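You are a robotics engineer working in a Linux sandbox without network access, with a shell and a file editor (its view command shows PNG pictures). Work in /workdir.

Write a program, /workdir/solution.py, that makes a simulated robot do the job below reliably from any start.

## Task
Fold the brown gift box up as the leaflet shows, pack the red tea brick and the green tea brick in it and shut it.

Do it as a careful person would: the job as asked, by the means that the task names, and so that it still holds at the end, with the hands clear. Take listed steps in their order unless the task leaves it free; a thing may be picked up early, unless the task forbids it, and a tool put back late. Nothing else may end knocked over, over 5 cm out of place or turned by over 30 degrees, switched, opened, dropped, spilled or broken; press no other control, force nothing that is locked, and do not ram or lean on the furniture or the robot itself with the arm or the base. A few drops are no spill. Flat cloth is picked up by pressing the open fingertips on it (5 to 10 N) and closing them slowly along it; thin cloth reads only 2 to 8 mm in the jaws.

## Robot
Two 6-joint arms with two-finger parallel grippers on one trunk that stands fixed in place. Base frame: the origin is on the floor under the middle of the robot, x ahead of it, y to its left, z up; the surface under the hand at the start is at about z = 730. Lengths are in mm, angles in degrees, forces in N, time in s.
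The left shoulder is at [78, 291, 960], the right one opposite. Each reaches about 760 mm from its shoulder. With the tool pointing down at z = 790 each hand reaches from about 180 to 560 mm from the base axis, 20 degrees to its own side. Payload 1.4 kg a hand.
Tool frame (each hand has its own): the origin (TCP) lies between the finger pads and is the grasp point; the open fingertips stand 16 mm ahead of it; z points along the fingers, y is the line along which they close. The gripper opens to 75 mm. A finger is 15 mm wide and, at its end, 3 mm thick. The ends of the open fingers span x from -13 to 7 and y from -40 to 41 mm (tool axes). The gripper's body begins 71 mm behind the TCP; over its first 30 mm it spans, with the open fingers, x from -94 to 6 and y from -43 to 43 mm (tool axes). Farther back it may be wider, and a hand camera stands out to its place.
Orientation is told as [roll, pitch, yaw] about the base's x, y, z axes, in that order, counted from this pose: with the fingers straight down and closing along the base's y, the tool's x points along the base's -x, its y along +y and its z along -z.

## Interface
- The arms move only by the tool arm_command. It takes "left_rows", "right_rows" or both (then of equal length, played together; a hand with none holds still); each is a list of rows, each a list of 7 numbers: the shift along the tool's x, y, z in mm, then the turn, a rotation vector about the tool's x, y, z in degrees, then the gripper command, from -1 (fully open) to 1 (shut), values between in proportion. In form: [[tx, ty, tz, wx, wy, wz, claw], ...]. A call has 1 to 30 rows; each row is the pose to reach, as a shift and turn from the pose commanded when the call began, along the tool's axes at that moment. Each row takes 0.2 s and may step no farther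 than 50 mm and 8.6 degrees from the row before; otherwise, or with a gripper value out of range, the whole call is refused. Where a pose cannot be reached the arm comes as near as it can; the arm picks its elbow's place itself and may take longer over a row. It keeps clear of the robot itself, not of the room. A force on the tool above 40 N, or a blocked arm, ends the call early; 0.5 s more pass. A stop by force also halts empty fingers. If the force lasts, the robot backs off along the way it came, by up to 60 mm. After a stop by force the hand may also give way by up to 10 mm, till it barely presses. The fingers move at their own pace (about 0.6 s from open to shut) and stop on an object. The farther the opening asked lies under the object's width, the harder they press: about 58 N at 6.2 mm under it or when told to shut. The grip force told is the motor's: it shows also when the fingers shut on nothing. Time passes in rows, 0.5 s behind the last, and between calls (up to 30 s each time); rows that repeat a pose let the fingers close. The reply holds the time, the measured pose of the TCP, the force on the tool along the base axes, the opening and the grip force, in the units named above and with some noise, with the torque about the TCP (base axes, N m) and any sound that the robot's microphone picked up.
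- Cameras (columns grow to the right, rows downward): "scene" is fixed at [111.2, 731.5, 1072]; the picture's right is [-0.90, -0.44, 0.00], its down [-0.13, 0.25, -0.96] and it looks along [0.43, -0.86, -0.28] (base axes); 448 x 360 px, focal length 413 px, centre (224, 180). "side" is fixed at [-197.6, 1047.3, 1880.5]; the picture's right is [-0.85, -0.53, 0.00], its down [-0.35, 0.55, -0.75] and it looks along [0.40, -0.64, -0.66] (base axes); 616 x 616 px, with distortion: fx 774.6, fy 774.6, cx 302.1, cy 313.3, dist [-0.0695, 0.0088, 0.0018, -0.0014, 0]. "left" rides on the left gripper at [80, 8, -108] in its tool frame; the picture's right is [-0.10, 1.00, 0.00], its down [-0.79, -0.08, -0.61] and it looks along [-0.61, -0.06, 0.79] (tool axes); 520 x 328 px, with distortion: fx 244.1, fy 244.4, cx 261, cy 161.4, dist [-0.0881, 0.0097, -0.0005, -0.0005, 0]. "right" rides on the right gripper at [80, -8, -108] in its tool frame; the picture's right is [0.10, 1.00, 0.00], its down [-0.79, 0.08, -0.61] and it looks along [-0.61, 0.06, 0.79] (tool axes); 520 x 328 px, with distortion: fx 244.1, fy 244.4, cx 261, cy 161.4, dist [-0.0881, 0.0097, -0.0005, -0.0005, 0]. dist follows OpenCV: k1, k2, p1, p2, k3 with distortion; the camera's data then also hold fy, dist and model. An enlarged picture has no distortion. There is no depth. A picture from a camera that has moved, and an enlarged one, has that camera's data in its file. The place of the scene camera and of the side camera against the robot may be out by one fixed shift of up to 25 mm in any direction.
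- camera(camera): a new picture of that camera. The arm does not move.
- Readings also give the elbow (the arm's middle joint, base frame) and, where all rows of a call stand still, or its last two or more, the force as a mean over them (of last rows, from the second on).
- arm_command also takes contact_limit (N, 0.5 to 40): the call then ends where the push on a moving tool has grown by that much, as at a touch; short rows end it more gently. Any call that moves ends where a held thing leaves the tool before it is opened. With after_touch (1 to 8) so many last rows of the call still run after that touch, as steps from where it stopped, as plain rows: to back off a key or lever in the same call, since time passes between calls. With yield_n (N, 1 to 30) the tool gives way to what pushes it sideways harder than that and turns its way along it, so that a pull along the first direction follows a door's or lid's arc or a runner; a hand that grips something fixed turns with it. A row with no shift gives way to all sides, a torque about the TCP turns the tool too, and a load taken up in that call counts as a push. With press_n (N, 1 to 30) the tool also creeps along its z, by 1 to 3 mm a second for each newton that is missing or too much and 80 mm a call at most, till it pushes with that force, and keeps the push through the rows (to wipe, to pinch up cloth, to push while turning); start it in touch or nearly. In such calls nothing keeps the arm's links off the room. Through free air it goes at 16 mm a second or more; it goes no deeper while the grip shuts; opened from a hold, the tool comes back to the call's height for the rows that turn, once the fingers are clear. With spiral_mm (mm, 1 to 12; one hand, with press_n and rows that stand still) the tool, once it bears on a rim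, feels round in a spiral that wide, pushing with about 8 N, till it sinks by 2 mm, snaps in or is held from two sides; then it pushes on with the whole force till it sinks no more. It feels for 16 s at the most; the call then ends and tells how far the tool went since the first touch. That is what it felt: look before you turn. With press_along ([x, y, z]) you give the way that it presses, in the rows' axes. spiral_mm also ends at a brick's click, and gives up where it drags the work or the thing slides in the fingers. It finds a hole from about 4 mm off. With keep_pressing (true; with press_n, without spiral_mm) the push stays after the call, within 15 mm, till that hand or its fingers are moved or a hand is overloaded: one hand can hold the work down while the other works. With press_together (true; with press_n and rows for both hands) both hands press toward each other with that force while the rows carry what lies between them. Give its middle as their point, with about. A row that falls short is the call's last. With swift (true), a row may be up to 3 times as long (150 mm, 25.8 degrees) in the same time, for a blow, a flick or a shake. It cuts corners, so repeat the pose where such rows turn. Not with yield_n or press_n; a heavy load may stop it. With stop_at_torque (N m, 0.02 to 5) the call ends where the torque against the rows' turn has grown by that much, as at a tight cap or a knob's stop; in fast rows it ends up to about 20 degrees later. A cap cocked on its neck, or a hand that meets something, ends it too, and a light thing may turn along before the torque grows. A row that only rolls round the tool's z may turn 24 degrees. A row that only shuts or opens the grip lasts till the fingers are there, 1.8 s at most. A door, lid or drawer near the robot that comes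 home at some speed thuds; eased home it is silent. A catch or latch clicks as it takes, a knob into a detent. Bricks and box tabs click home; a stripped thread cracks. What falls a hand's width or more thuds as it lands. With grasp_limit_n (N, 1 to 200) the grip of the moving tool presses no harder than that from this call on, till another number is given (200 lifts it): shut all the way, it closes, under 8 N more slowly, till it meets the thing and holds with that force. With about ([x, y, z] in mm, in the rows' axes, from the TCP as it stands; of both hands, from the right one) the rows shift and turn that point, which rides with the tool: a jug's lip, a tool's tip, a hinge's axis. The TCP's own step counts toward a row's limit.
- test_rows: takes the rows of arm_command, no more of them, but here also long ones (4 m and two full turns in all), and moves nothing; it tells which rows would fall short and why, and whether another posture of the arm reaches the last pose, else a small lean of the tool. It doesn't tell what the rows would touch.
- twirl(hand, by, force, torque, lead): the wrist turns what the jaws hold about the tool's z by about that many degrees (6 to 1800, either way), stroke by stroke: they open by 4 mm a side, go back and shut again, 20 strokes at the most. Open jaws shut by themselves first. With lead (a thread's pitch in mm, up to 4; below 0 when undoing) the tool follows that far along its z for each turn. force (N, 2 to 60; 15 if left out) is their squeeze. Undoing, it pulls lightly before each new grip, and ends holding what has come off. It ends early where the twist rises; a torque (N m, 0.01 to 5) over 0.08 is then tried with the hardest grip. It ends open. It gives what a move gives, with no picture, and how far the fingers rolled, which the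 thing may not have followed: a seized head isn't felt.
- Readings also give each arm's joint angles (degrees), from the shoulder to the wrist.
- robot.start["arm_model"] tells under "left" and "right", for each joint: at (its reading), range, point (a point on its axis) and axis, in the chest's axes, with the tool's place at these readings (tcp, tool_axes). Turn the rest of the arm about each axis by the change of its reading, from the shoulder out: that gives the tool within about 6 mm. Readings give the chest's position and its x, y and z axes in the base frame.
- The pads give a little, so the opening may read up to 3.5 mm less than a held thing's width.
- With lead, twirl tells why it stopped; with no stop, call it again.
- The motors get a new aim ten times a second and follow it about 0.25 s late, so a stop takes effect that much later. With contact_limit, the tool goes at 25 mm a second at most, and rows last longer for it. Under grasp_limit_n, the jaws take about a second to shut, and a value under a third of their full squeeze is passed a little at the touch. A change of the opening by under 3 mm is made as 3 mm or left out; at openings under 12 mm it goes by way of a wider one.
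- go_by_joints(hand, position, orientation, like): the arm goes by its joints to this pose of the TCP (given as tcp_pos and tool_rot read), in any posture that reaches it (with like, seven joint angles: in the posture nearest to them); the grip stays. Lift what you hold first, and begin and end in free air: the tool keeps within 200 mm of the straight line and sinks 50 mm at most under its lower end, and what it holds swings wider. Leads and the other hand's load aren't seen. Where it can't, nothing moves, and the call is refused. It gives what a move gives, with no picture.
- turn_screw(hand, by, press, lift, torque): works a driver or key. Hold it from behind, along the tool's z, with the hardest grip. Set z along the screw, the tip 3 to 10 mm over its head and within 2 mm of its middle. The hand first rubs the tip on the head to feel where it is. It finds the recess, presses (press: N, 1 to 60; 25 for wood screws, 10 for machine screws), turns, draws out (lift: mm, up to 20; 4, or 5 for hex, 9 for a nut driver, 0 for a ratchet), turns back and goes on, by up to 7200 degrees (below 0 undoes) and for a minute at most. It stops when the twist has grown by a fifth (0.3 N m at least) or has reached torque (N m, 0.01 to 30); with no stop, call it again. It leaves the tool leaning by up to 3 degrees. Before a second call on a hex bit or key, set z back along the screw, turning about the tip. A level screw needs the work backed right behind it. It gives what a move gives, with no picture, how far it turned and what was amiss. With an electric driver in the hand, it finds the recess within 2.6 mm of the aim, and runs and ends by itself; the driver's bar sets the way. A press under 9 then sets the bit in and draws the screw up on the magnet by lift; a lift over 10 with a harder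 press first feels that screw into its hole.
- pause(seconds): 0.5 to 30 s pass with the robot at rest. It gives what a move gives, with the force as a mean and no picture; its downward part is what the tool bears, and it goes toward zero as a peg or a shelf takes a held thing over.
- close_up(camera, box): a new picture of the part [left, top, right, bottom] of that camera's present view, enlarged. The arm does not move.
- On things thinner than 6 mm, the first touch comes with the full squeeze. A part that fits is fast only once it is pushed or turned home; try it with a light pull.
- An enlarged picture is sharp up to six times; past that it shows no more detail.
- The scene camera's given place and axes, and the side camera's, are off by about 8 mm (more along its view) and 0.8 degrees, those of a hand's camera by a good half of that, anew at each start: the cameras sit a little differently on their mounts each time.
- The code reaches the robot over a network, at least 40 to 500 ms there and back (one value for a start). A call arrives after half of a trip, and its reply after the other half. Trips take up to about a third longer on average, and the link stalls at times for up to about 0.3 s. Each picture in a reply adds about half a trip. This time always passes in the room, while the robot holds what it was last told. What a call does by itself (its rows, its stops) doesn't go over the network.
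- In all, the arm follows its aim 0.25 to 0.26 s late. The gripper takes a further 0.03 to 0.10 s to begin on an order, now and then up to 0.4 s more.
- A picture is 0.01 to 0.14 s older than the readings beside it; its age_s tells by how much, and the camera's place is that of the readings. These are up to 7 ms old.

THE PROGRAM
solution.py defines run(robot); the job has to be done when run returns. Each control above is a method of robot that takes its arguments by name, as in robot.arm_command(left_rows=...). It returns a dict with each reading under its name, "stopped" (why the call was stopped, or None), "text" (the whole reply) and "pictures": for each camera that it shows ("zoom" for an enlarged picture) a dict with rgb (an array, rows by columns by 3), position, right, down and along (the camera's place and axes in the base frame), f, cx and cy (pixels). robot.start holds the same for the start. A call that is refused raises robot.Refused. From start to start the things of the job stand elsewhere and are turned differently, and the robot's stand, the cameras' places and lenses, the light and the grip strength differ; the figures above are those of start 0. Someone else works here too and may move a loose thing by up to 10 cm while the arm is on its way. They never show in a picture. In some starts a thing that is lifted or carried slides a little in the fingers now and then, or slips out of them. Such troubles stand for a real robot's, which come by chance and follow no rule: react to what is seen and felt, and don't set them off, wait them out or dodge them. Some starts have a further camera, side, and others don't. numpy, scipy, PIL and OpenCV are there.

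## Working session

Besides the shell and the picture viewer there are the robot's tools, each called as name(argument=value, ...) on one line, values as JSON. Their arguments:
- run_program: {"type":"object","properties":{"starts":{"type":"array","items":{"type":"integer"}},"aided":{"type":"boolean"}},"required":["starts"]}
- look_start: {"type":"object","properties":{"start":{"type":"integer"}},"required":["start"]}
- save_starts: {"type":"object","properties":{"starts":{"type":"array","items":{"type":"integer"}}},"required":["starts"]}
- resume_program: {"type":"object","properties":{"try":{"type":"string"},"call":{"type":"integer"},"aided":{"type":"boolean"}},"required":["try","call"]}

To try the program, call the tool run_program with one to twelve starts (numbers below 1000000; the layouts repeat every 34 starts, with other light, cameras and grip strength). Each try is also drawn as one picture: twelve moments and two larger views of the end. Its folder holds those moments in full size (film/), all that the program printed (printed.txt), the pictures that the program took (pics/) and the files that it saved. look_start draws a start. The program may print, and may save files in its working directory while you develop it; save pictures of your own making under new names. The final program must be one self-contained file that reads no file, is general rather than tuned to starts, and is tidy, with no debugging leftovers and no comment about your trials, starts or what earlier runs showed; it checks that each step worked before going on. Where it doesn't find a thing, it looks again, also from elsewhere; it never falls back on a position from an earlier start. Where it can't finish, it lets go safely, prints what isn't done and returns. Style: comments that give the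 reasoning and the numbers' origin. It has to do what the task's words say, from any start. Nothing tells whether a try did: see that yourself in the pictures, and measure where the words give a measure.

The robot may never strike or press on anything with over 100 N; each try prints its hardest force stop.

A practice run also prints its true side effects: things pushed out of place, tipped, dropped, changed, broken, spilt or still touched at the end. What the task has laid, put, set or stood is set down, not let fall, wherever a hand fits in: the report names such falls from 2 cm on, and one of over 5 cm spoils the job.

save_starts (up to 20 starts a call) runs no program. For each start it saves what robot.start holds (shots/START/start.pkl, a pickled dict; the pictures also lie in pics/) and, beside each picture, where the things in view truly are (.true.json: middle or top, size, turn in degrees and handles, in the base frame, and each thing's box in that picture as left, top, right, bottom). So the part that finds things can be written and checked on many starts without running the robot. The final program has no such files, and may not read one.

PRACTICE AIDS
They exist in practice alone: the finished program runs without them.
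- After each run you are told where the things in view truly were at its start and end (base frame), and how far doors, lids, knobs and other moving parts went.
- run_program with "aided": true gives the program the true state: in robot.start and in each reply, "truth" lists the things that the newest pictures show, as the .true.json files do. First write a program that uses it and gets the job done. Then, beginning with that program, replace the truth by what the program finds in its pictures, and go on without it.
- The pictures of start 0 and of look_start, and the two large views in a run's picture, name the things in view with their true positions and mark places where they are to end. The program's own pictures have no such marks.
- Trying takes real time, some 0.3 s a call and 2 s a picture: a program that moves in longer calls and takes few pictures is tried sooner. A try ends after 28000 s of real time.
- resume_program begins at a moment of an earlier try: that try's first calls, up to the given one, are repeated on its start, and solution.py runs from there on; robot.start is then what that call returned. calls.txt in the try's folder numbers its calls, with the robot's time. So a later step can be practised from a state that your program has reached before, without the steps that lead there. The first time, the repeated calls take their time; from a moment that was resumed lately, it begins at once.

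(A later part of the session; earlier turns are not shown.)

```bash
cd /workdir; cat src/g_pack.py src/h_job.py dev/dbg.py dev/x3.py dev/x4.py dev/mk.sh dev/show.sh
```

```text
# ---------------------------------------------------------------- the bricks
BRICK_HAND = {'red': 'left', 'green': 'right'}
GRASPS = [Stance([tool_at((0, 0, z), rot(Y, lean) @ rot(Z, yaw) @ DOWN) for z in (7, 70)], OPEN, abs(lean) / 4)
          for yaw in (0, 180) for lean in (0, -12, 12, -24, 24)]


def see_brick(rig, pictures, colour, floor=TABLE):
    """The brick's pose from the picture that shows it best, or None. The leaflet's drawings lie beyond `far`."""
    fits = [fit_brick(picture, rig.world.camera(picture), hull, floor)
            for picture in pictures for hull in picture.bricks[colour]]
    fits = [(M, misfit) for M, misfit in fits if misfit < 4 and 120 < M[0, 3] < rig.far]
    log('  brick', colour, [(f0(M[:2, 3]), round(heading(M)), round(misfit, 1)) for M, misfit in fits])
    return min(fits, key=lambda fit: fit[1])[0] if fits else None


def brick_grasp(rig, hand, brick, goals):
    """(margin, grasp, goal) with which the hand reaches both the brick and one of the goals."""
    return max(((margins(hand, grasp, np.array([brick, goal]), rig.far)[0].min()
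                 - abs(wrap(heading(goal) - heading(brick))) / 90, grasp, goal)
                for grasp in GRASPS for goal in goals), key=lambda found: found[0])


def take_brick(rig, hand, colour, goals):
    """Grips the brick across its width. Returns the grasp (brick frame) and the goal that suits it."""
    for _ in range(4):
        brick = rig.bricks[colour]
        _, grasp, goal = brick_grasp(rig, hand, brick, goals)
        rig.travel(hand, brick @ grasp.poses[1], OPEN)
        seen = see_brick(rig, [rig.picture(hand)], colour)
        if seen is None:
            raise Stuck(f'the {colour} brick is not in sight')
        if abs(wrap(heading(seen) - heading(brick))) > 90:
            seen = seen @ planar(0, 0, 180)
        rig.bricks[colour] = seen
        if np.linalg.norm(seen[:2, 3] - brick[:2, 3]) > 25 or abs(wrap(heading(seen) - heading(brick))) > 15:
            continue
        rig.go(hand, seen @ shifted(grasp.poses[0], 28 * Z), seen @ grasp.poses[0], step=12)
        rig.grip(hand, 0, 35)
        st('brick gripped')
        if abs(rig.width(hand) - BRICK[1]) < 6:
            return inv(seen) @ rig.true(hand), goal
        rig.go(hand, (rig.aim(hand), OPEN), hold=2, grasp_limit_n=200)
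        rig.go(hand, seen @ grasp.poses[1])
    raise Stuck(f'the {colour} brick cannot be gripped')


def park(rig, colour):
    """Sets a brick aside, so that the box can be turned and the hands can lean beside it."""
    hand = BRICK_HAND[colour]
    spot = (np.clip(400, rig.near + 60, rig.far - 60), 440 * SIGN[hand])
    held, goal = take_brick(rig, hand, colour, [planar(*spot, turn + 20 * SIGN[hand], TABLE) for turn in (0, 180)])
    rig.go(hand, *[shifted(M @ held, 14 * Z) for M in (rig.bricks[colour], goal)], step=20, turn=7, hold=0)
    rig.go(hand, shifted(goal @ held, -2 * Z), step=4, hold=2)
    st('parked')
    rig.go(hand, (rig.aim(hand), OPEN), hold=2, grasp_limit_n=200)
    rig.go(hand, shifted(goal @ held, 70 * Z))
    rig.bricks[colour] = goal


class Pack(Work):
    """Sets a brick down in its half of the box, lengthwise from front to back."""

    def __init__(self, colour):
        self.name, self.colour, self.hands = colour + ' tea brick', colour, (BRICK_HAND[colour],)
        self.places = [planar(5, 35 * SIGN[self.hands[0]], turn, CARD) for turn in (0, 180)]
        self.stances = [Stance(place @ grasp.poses, 55, grasp.cost) for place in self.places for grasp in GRASPS[::5]]

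    def way_in(self, brick, goal):
        """Brick poses round the raised lid and over a wall; low, so that a brick that slips doesn't fall far."""
        box = self.world.box()
        start = carry(inv(box), brick[:3, 3])[:2]
        ways = [[(np.clip(start[0], 0, 260), 170 * s), (0, 150 * s)] for s in (1, -1)] + [[]] * int(start[0] < 60)
        found = []
        for corners in ways:
            points = np.array([start, *corners, carry(inv(box), goal[:3, 3])[:2]])
            gone = np.r_[0, np.cumsum(np.linalg.norm(np.diff(points, axis=0), axis=1))]
            poses = []
            for t in np.linspace(0, 1, 25):
                x, y = (np.interp(t * gone[-1], gone, points[:, i]) for i in (0, 1))
                z = np.interp(max(abs(x) - 67, abs(y) - 82), (60, 110), (49, 14))
                poses.append(pose(between(brick, goal, min(1, 1.3 * t))[:3, :3], carry(box, (x, y, z))))
            found.append((gone[-1], np.array(poses)))
        return found

    def do(self):
        rig, world, hand = self.rig, self.world, self.hand
        held, goal = take_brick(rig, hand, self.colour, [world.box() @ place for place in self.places])
        place = inv(world.box()) @ goal
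        way = max(self.way_in(rig.bricks[self.colour], goal), key=lambda found: min(
            margins(hand, Stance([held], 50), found[1], rig.far)[0].min(), (found[1][:, 0, 3].min() - 210) / 5, 5)
            - found[0] / 200)[1]
        self.go(*(way @ held), step=25, turn=8)
        rig.look(hand)
        st('over box')
        goal = world.box() @ place @ held
        self.go(shifted(goal, 46 * Z), shifted(goal, 8 * Z), step=10, hold=0)
        self.go(shifted(goal, -3 * Z), step=3, hold=2)
        st('set down')
        self.go((rig.aim(hand), 58), hold=2, grasp_limit_n=200)
        self.go(shifted(goal, 70 * Z))
        rig.bricks[self.colour] = world.box() @ place
        st('packed')


def survey(rig):
    """Finds the blank, and calibrates the hand cameras on the way."""
    world = rig.world
    for hand in HANDS:
        rig.travel(hand, tool_at((290, 190 * SIGN[hand], 980), rot(Z, -15 * SIGN[hand]) @ DOWN), OPEN)
    for hand in HANDS:
        rig.mount[hand], score = rig.calibrate(hand)
        log('cal', hand, '%.2f' % score, f1(rig.mount[hand][:3, 3]))
    pictures = [rig.picture(viewer) for viewer in ('scene', *HANDS)]
    world.x[:2] = 420, 0
    log('survey', world.find(pictures, range(0, 360, 8)))
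    corners = carry(world.box(), box_corners({}))
    rig.near, rig.far = corners[:, 0].min(), corners[:, 0].max() + 10
    rig.bricks = {colour: see_brick(rig, pictures, colour) for colour in BRICK_HAND}
    st('found', rig.near, rig.far)


def move_box(rig, goal):
    handle = Handle([side for side in HANDS if side + ' side' in rig.done])
    for _ in range(3):
        whole = way_to(rig, goal)
        hand, stance, way = handle.plan(whole, rig.far)
        log('move', hand, len(way), f0(goal[:2, 3]), round(heading(goal)))
        rig.rest(OTHER[hand])
        handle.start(rig, hand, stance, None)
        handle.do(way)
        if len(way) == len(whole):
            return


def work_through(rig, steps):
    """Does the steps in their order; within a step, whichever work the arms reach best comes first."""
    for _ in range(24):
        steps = [left for left in ([work for work in step if work.name not in rig.done] for step in steps) if left]
        if not steps:
            return
        box = rig.world.box()
        (margin, hand, stance, hold), work = max(
            ((choose(work, box, rig.far), work) for work in steps[0]),
            key=lambda found: found[0][0] - 99 * (not on_table(found[1], box, rig.near)))
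        if rig.done and (margin < ENOUGH or not on_table(work, box, rig.near)):
            move_box(rig, best_station(rig, steps))
            mark('moved')
            continue
        log('WORK', work.name, hand, round(margin))
        for arm in HANDS:
            rig.rest(arm)
        work.start(rig, hand, stance, hold)
        work.do()
        rig.done.append(work.name)
        mark(work.name)


def folding_steps():
    return [[side_work(side) for side in HANDS], [Ear(side, 'front') for side in HANDS],
            [FrontEdge()], [FrontUp()], [FrontRoll()], [Ear(side, 'back') for side in HANDS],
            [wing_work(side) for side in HANDS] + [flap_work()], [BackUp()],
            [Pack(colour) for colour in BRICK_HAND], [Shut()]]


# ---- development harness
import pickle, copy, sys, os
LOG = open('log.txt', 'a')
def log(*a):
    print(*a, file=LOG); LOG.flush()
f1 = lambda v: '[' + ' '.join('%.1f' % x for x in v) + ']'
f0 = lambda v: '[' + ' '.join('%.0f' % x for x in v) + ']'
ab = lambda k: ''.join(w[0] for w in k.split()).upper() if k != 'lid' else 'LID'
class Dev:
    truth = {}; calls = 0; rig = None; saved = []; shown = {}
class Proxy:
    def __init__(s, robot):
        s._r = robot; s.start = robot.start; s.Refused = robot.Refused; s.note(robot.start)
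    def note(s, r):
        for t in r.get('truth', []): Dev.truth[t['name'].replace('brown gift box', 'box').replace('box ', '')] = t
        if 'left_tcp_pos' in r:
            extra = [l[:160] for l in r['text'].split('\n') if l and not l.startswith(('time', 'left_', 'right_', 'chest', 'left joints', 'right joints')) and 'as much as was asked' not in l and 'stops so far' not in l]
            if extra and Dev.calls: log('  #', Dev.calls, extra)
        return r
    def __getattr__(s, name):
        def call(**k):
            r = getattr(s._r, name)(**k); Dev.calls += 1
            return s.note(r)
        return call
def st(tag, *more):
    rig = Dev.rig; w = rig.world; tr = Dev.truth; s = ''
    for h in HANDS:
        if rig.read(h)[2, 3] < 830 and abs(rig.read(h)[1, 3]) < 410 or rig.width(h) < 70:
            s += f" {h[0]}:F{f0(w.box()[:3, :3].T @ rig.force(h))} w{rig.width(h)} g{rig.reply[h + '_grasp_force']:.0f}"
    if 'box' in tr:
        b = tr['box']; now = {k: t['now'] for k, t in tr.items() if 'now' in t}
        s += f" B{f0(b['centre'][:2])}{wrap(b['yaw'] + 90):.0f}{' tilt%d' % b['tilt'] if b['tilt'] else ''}"
        s += ''.join(f" {ab(k)}={a:.0f}" for k, a in now.items() if abs(a - Dev.shown.get(k, 0)) > 0.7); Dev.shown.update({k: a for k, a in now.items() if abs(a - Dev.shown.get(k, 0)) > 0.7})
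    log(f"{tag} c{Dev.calls} t{rig.reply['time']:.0f}" + s, *more)
def snap(v):
    if SNAP: Dev.rig.robot.camera(camera=v)
SNAP = True; CHEAT = True
_look = Rig.look
def look(self, viewer, *a, **k):
    w = self.world; tr = Dev.truth
    if CHEAT:
        for n in HINGES:
            if n in tr and abs(w.angle(n) - tr[n]['now']) > 3: w.expect(n, tr[n]['now'], 2)
        b = tr['box']; true = vec(*b['centre'][:2], w.x[2] + wrap(b['yaw'] + 90 - w.x[2]))
        if np.abs(true - w.x[:3]).max() > 14: log('  CHEAT box', f0(w.x[:3])); w.x[:3] = true; w.loosen(Tracker.BOX, 5, 2)
    met = _look(self, viewer, *a, **k)
    off = ''.join(f" {ab(n)}={w.angle(n):.0f}" + (f"/{tr[n]['now']:.0f}" if n in tr else '') for n in HINGES if n in k or (n in tr and abs(w.angle(n) - tr[n]['now']) > 4))
    log(f"  look {viewer} c{Dev.calls} met{met:.2f} box{f1(w.x[:3])} err{f1(w.x[Tracker.VIEWER[viewer]])}{off}")
    return met
Rig.look = look
_picture = Rig.picture
def picture(self, viewer):
    p = _picture(self, viewer); os.makedirs('seen', exist_ok=True)
    pickle.dump(dict(x=self.world.x, P=self.world.P, tint=self.tint[viewer], place=p.place, pivot=p.pivot, hidden=np.packbits(p.hidden), viewer=viewer, truth=Dev.truth), open(f'seen_{Dev.calls:04d}.pkl', 'wb'))
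    return p
Rig.picture = picture
def mark(name, **more):
    """a moment that a later try can resume from"""
    rig = Dev.rig
    Dev.saved.append(dict(name=name, calls=Dev.calls, time=rig.reply['time'], truth=dict(Dev.truth), x=rig.world.x.copy(), P=rig.world.P.copy(), more=more,
                          rig=copy.deepcopy({k: v for k, v in rig.__dict__.items() if k not in ('robot', 'world')})))
    pickle.dump(Dev.saved, open('marks.pkl', 'wb')); log(f'== mark {name} call {Dev.calls}')
def begin(robot):
    """the rig, fresh or as it was at the mark of an earlier try that this try resumes; and that mark's name"""
    import glob
    rig = Dev.rig = Rig.__new__(Rig)
    t = robot.start.get('time', 0)
    if t:
        for f in sorted(glob.glob('/workdir/runs/*/marks.pkl'), reverse=True):
            marks = pickle.load(open(f, 'rb'))
            hit = [i for i, m in enumerate(marks) if abs(m['time'] - t) < 1.0 and np.allclose(m['rig']['reply']['left_tcp_pos'] + m['rig']['reply']['right_tcp_pos'], robot.start['left_tcp_pos'] + robot.start['right_tcp_pos'], atol=3)]
            if hit:
                m = marks[hit[-1]]; Dev.saved = marks[:hit[-1] + 1]; Dev.truth.update(m['truth']); rig.__init__(Proxy(robot)); Dev.calls = m['calls']
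                rig.__dict__.update(copy.deepcopy(m['rig'])); rig.world.x, rig.world.P = m['x'].copy(), m['P'].copy(); rig.wanted = dict(rig.command); Dev.shown.clear()
                log('resumed', f, m['name']); return rig, m['name']
        raise RuntimeError('no mark at %s' % t)
    rig.__init__(Proxy(robot))
    return rig, None
def run(robot):
    rig, at = begin(robot)
    rig.deadline = robot.start['time'] + 1200
    try:
        if not at:
            survey(rig); mark('survey')
            for colour in BRICK_HAND: park(rig, colour)
            mark('parked')
        work_through(rig, folding_steps())
    except Stuck as e:
        log('STUCK', e)
def run(robot):
    rig, at = begin(robot)
    rig.deadline = robot.start['time'] + 500
    try:
        if rig.world.angle('right back ear') < 60: rig.done.remove('right back ear')
        work_through(rig, folding_steps())
    except Stuck as e:
        log('STUCK', e)
cd /workdir; cat src/[a-h]_*.py dev/dbg.py "${@/#/dev/}" > solution.py; python3 -m py_compile solution.py
#!/bin/bash
# last run's log, without the good looks. usage: show.sh [NNN] [from-pattern]
cd /workdir; n=$(ls runs | sort -V | tail -1 | cut -d_ -f1); r=${1:-$n}; [ "$r" = - ] && r=$n
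for d in runs/${r}_*; do echo "--- $d"; sed -n "/${2:-.}/,\$p" $d/log.txt | grep -v -e '^  look.*met0\.[789]' -e '^== mark' -e '^cal' -e '^land' -e '^  brick' -e '^brick' -e '^parked' -e '^table' -e '^under' -e '^bit ' -e '^survey' -e '^found' -e '^handle' -e '^slid' | sed -e 's/ w0.0 g[0-9]*//' -e 's/ t[0-9]* / /' -e 's/-0\([] ]\)/0\1/g' -e "s/the commanded.*//; s/(the readings.*//" | cut -c1-140 | head -${3:-110}; grep -A12 Traceback $d/printed.txt | tail -6; done
```

```bash
cd /workdir; bash dev/show.sh 035 "WORK back wall" 90; ls runs/035_start0 runs/035_start0/film; ls runs/035_start0/pics | tail -30; tail -30 runs/035_start0/calls.txt | cut -c1-200
```

```text
--- runs/035_start0
WORK back wall right 12
hold c496 l:F[-3 -1 12] B[387 10]-90 BW=0
flap c500 l:F[-3 0 12] r:F[1 -1 0] w2.1 g58 B[387 9]-90 LF=100
lifted c501 l:F[-2 0 11] r:F[2 -2 -1] w2.1 g58 B[388 9]-89 RS=89 RBE=82 BW=30 LID=14 LF=77
let go c505 l:F[-1 0 10] r:F[0 1 0] w40.0 g0 B[387 7]-90 BW=11 LID=0 LF=95
stands40 c509 l:F[-2 0 11] r:F[2 0 -1] w0.0 g43 B[388 8]-89 BW=29 LID=11
stands70 c510 l:F[-2 0 11] r:F[1 0 -1] w0.0 g43 B[388 8]-89 RBE=86 BW=57 LID=12
stands114 c511 l:F[-2 0 11] r:F[2 -1 1] w0.0 g44 B[388 8]-89 RBE=90 BW=91 LID=23
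back up c515 l:F[1 2 -1] r:F[-1 0 0] w0.0 g43 B[388 9]-90 RBE=87 BW=43 LID=8
WORK green tea brick right 15
  CHEAT box [389 1 -89]
over box c524 r:F[2 0 -1] w47.7 g34 B[532 164]-136 BW=52 LID=9 LBE=85
  # 525 ['right hand out of reach, approached as far as the arm can: row 8 (row 8: joint 4 at its end (1 is at the shoulder); short by 6.0 m
  # 526 ['right hand out of reach, approached as far as the arm can: row 2 (row 2: joint 4 at its end (1 is at the shoulder); short by 5.0 m
set down c526 r:F[-1 0 -1] w47.7 g34 B[600 199]-145 BW=51
  # 528 ['right hand out of reach, approached as far as the arm can: row 1 (row 1: joint 4 at its end (1 is at the shoulder); short by 22.0 
packed c528 r:F[1 1 1] w57.8 g0 B[603 200]-144 BW=50
WORK red tea brick left 5
  CHEAT box [534 164 -136]
over box c535 l:F[0 -2 -1] w48.3 g34 B[616 176]-124 BW=40 LBE=83
  # 536 ["left hand out of reach, approached as far as the arm can: row 6 (row 6: the arm can't take that pose from this posture; short by 7
  # 537 ["left hand out of reach, approached as far as the arm can: row 2 (row 2: the arm can't take that pose from this posture; short by 3
set down c537 l:F[0 0 0] w48.3 g35 B[619 188]-121 tilt2 BW=38 LF=101
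  # 539 ["left hand out of reach, approached as far as the arm can: row 1 (row 1: the arm can't take that pose from this posture; short by 1
packed c539 l:F[0 0 1] w58.3 g0 B[617 188]-121 BW=32 LID=7 LBE=82
move left 21 [444 160] -120
  CHEAT box [616 173 -123]
moved c547 l:F[0 0 -1] w30.1 g0 B[458 169]-119
WORK lid right 15
hold c554 l:F[-2 -2 8] B[459 169]-119
leaning c558 l:F[-3 -1 6] r:F[5 1 1] w0.0 g41 B[459 168]-119 RBE=90 BW=91 LID=36 LBE=90
  # 561 ["right hand out of reach, approached as far as the arm can: row 7 (row 7: the arm can't take that pose from this posture; short by 
shut156 c561 r:F[2 0 2] B[465 180]-119 LID=48
  # 564 ["right hand out of reach, approached as far as the arm can: row 1 (row 1: the arm can't take that pose from this posture; short by 
shut166 c564 r:F[2 0 2] B[468 184]-119 LID=47
  # 567 ["right hand out of reach, approached as far as the arm can: row 1 (row 1: the arm can't take that pose from this posture; short by 
shut174 c567 r:F[1 0 2] B[470 187]-119 LID=44
  # 570 ["right hand out of reach, approached as far as the arm can: row 1 (row 1: the arm can't take that pose from this posture; short by 
shut184 c570 r:F[-1 0 1] B[469 187]-119 LID=47
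pressed c573 r:F[-2 1 1] B[470 187]-119 LID=49
  # 574 ["right hand out of reach, approached as far as the arm can: row 3 (row 3: the arm can't take that pose from this posture; short by 
  CHEAT box [456 163 -118]
shut c575 r:F[2 0 0] B[481 208]-119 RBE=89 BW=83 LID=36 LBE=89
runs/035_start0:
calls.txt
film
film.png
log.txt
marks.pkl
pics
printed.txt
seen
seen_0467.pkl
seen_0473.pkl
seen_0476.pkl
seen_0481.pkl
seen_0494.pkl
seen_0498.pkl
seen_0505.pkl
seen_0507.pkl
seen_0514.pkl
seen_0519.pkl
seen_0524.pkl
seen_0531.pkl
seen_0535.pkl
seen_0541.pkl
seen_0547.pkl
seen_0550.pkl
seen_0556.pkl
seen_0575.pkl
solution.py

runs/035_start0/film:
00_1160s.png
01_1221s.png
02_1221s.png
03_1290s.png
04_1358s.png
05_1400s.png
06_1400s.png
07_1402s.png
08_1404s.png
09_1407s.png
10_1407s.png
11_1412s.png
595_left.json
595_left.png
599_left.json
599_left.png
605_left.json
605_left.png
612_left.json
612_left.png
615_left.json
615_left.png
621_right.json
621_right.png
627_right.json
627_right.png
628_scene.json
628_scene.png
630_right.json
630_right.png
631_scene.json
631_scene.png
633_right.json
633_right.png
634_scene.json
634_scene.png
636_right.json
636_right.png
637_scene.json
637_scene.png
640_right.json
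640_right.png
546 1361.3 s arm_command
547 1361.7 s camera
548 1364.9 s arm_command
549 1368.6 s arm_command
550 1369.0 s camera
551 1371.0 s arm_command
552 1373.2 s arm_command
553 1374.7 s arm_command
554 1376.2 s arm_command
555 1382.3 s arm_command
556 1382.7 s camera
557 1384.7 s arm_command
558 1390.3 s arm_command
559 1392.4 s arm_command
560 1396.1 s arm_command
561 1398.8 s arm_command
562 1399.1 s camera
563 1399.6 s camera
564 1400.9 s arm_command
565 1401.3 s camera
566 1401.9 s camera
567 1403.2 s arm_command
568 1403.6 s camera
569 1404.1 s camera
570 1405.7 s arm_command
571 1406.1 s camera
572 1406.6 s camera
573 1410.1 s arm_command
574 1411.6 s arm_command
575 1411.9 s camera
```

```bash
cd /workdir; ls start0/pics; cat dev/reach.py dev/off.py dev/mont.py
```

```text
000_left.json
000_left.png
000_right.json
000_right.png
000_scene.json
000_scene.png
000_side.json
000_side.png
import pickle,sys,time,glob
exec(''.join(open(f).read() for f in sorted(glob.glob('/workdir/src/[a-h]_*.py'))))
np.set_printoptions(precision=1,suppress=True,linewidth=200)
LAY=pickle.load(open('/workdir/dev/layouts.pkl','rb'))
def table(work,y=0,far=670,xs=range(300,521,40),hs=range(-180,180,30)):
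    print(getattr(work,'name',''),'y',y,len(work.stances),len(work.holds)); print('    ',' '.join('%5d'%h for h in hs))
    for x in xs:
        print(x,' ',' '.join('%4.0f%s'%(lambda c:(max(c[0],-99),c[1][0]))(choose(work,planar(x,y,h,TABLE),far)) for h in hs))
import pickle,json,glob,sys,time
exec(''.join(open(f'/workdir/src/{n}.py').read() for n in ('a_geom','b_arm','c_see')))
np.set_printoptions(precision=1,suppress=True,linewidth=200)
def read(r,h): return pose(Rotation.from_euler('xyz',r[h+'_tool_rot'],degrees=True).as_matrix()@DOWN,r[h+'_tcp_pos'])
def overlay(t,p,scale=1.5):
    im=np.clip(p.rgb[...,::-1].astype('f4')*1.5,0,255).astype('u1'); im[p.unseen]=im[p.unseen]//2+np.array([60,0,0],'u1'); im=cv2.resize(im,None,fx=scale,fy=scale,interpolation=cv2.INTER_CUBIC)
    for u in p.outline()[0]: cv2.circle(im,tuple(((u+.5)*scale-.5).round().astype(int)),0,(0,255,255))
    for u in t._edges(p)[0]: cv2.circle(im,tuple(((u+.5)*scale-.5).round().astype(int)),1,(0,0,255),-1)
    return im
def sheet(ims,cols,f='/tmp/m.png'):
    H=max(i.shape[0] for i in ims); W=max(i.shape[1] for i in ims); ims=[cv2.copyMakeBorder(i,0,H-i.shape[0],0,W-i.shape[1],0) for i in ims]
    while len(ims)%cols: ims.append(ims[0]*0)
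    cv2.imwrite(f,np.vstack([np.hstack(ims[i:i+cols]) for i in range(0,len(ims),cols)]))
def truth_of(n):
    out={}
    for f in glob.glob(f'/workdir/shots/{n}/pics/*.true.json'):
        for t in json.load(open(f))['things']: out[t['name'].replace('brown gift box','box').replace('box ','')]=t
    return out
import sys
from PIL import Image, ImageDraw
def mont(files,out,cols=3,W=600):
    ims=[Image.open(f).convert('RGB') for f in files]
    ims=[i.resize((W,int(W*i.size[1]/i.size[0])),Image.LANCZOS) for i in ims]
    rows=[ims[i:i+cols] for i in range(0,len(ims),cols)]
    H=sum(max(i.size[1] for i in r) for r in rows)
    M=Image.new('RGB',(W*min(cols,len(ims)),H)); y=0;k=0
    for r in rows:
        for j,i in enumerate(r):
            M.paste(i,(j*W,y)); ImageDraw.Draw(M).text((j*W+3,y+3),files[k].split('/')[-1],fill=(255,255,0)); k+=1
        y+=max(i.size[1] for i in r)
    M.save(out)
if __name__=='__main__':
    mont(sys.argv[3:],'/tmp/m.png',int(sys.argv[1]),int(sys.argv[2]))
```

```bash
cd /workdir; python3 dev/mont.py 3 520 runs/035_start0/film/0[0-5]*.png; sed -n '/c515/,/c530/p' runs/035_start0/log.txt | cut -c1-220 | head -30
```

```text
back up c515 t1286 l:F[1 2 -1] w0.0 g45 r:F[-1 0 -0] w0.0 g43 B[388 9]-90 RBE=87 BW=43 LID=8
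== mark back wall call 515
WORK green tea brick right 15
  brick green [('[403 -438]', -21, np.float64(0.8))]
brick gripped c521 t1300 r:F[0 0 1] w47.7 g34 B[388 9]-90 LBE=84
  CHEAT box [389 1 -89]
  look right c524 met0.87 box[533.9 163.6 -136.2] err[-2.7 -9.0 1.8 -0.9 0.3 0.3]
over box c524 t1312 r:F[2 0 -1] w47.7 g34 B[532 164]-136 BW=52 LID=9 LBE=85
  # 525 ['right hand out of reach, approached as far as the arm can: row 8 (row 8: joint 4 at its end (1 is at the shoulder); short by 6.0 mm and 1.0 degrees)']
  # 526 ['right hand out of reach, approached as far as the arm can: row 2 (row 2: joint 4 at its end (1 is at the shoulder); short by 5.0 mm and 1.0 degrees)']
set down c526 t1316 r:F[-1 -0 -1] w47.7 g34 B[600 199]-145 BW=51
  # 528 ['right hand out of reach, approached as far as the arm can: row 1 (row 1: joint 4 at its end (1 is at the shoulder); short by 22.0 mm and 4.0 degrees)']
packed c528 t1319 r:F[1 1 1] w57.8 g0 B[603 200]-144 BW=50
== mark green tea brick call 528
WORK red tea brick left 5
  brick red [('[399 436]', 20, np.float64(1.9))]
brick gripped c533 t1332 l:F[1 -1 3] w48.3 g34 B[617 176]-124 BW=43 LID=8 LBE=84
  CHEAT box [534 164 -136]
  look left c535 met0.85 box[615.5 172.6 -123.2] err[0.1 0.4 -2.7 1.3 2.0 2.9]
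over box c535 t1338 l:F[-0 -2 -1] w48.3 g34 B[616 176]-124 BW=40 LBE=83
  # 536 ["left hand out of reach, approached as far as the arm can: row 6 (row 6: the arm can't take that pose from this posture; short by 7.0 mm and 1.0 degrees)"]
  # 537 ["left hand out of reach, approached as far as the arm can: row 2 (row 2: the arm can't take that pose from this posture; short by 3.0 mm and 0.0 degrees)"]
set down c537 t1342 l:F[-0 -0 -0] w48.3 g35 B[619 188]-121 tilt2 BW=38 LF=101
  # 539 ["left hand out of reach, approached as far as the arm can: row 1 (row 1: the arm can't take that pose from this posture; short by 18.0 mm and 2.0 degrees)"]
packed c539 t1344 l:F[0 -0 1] w58.3 g0 B[617 188]-121 BW=32 LID=7 LBE=82
== mark red tea brick call 539
move left 21 [444 160] -120
  CHEAT box [616 173 -123]
  look left c541 met0.92 box[617.7 185.7 -120.6] err[0.1 1.2 0.7 0.5 2.4 2.8]
handle c543 t1352 l:F[1 -2 1] w2.1 g58 B[617 188]-121 tilt1 RS=88
```

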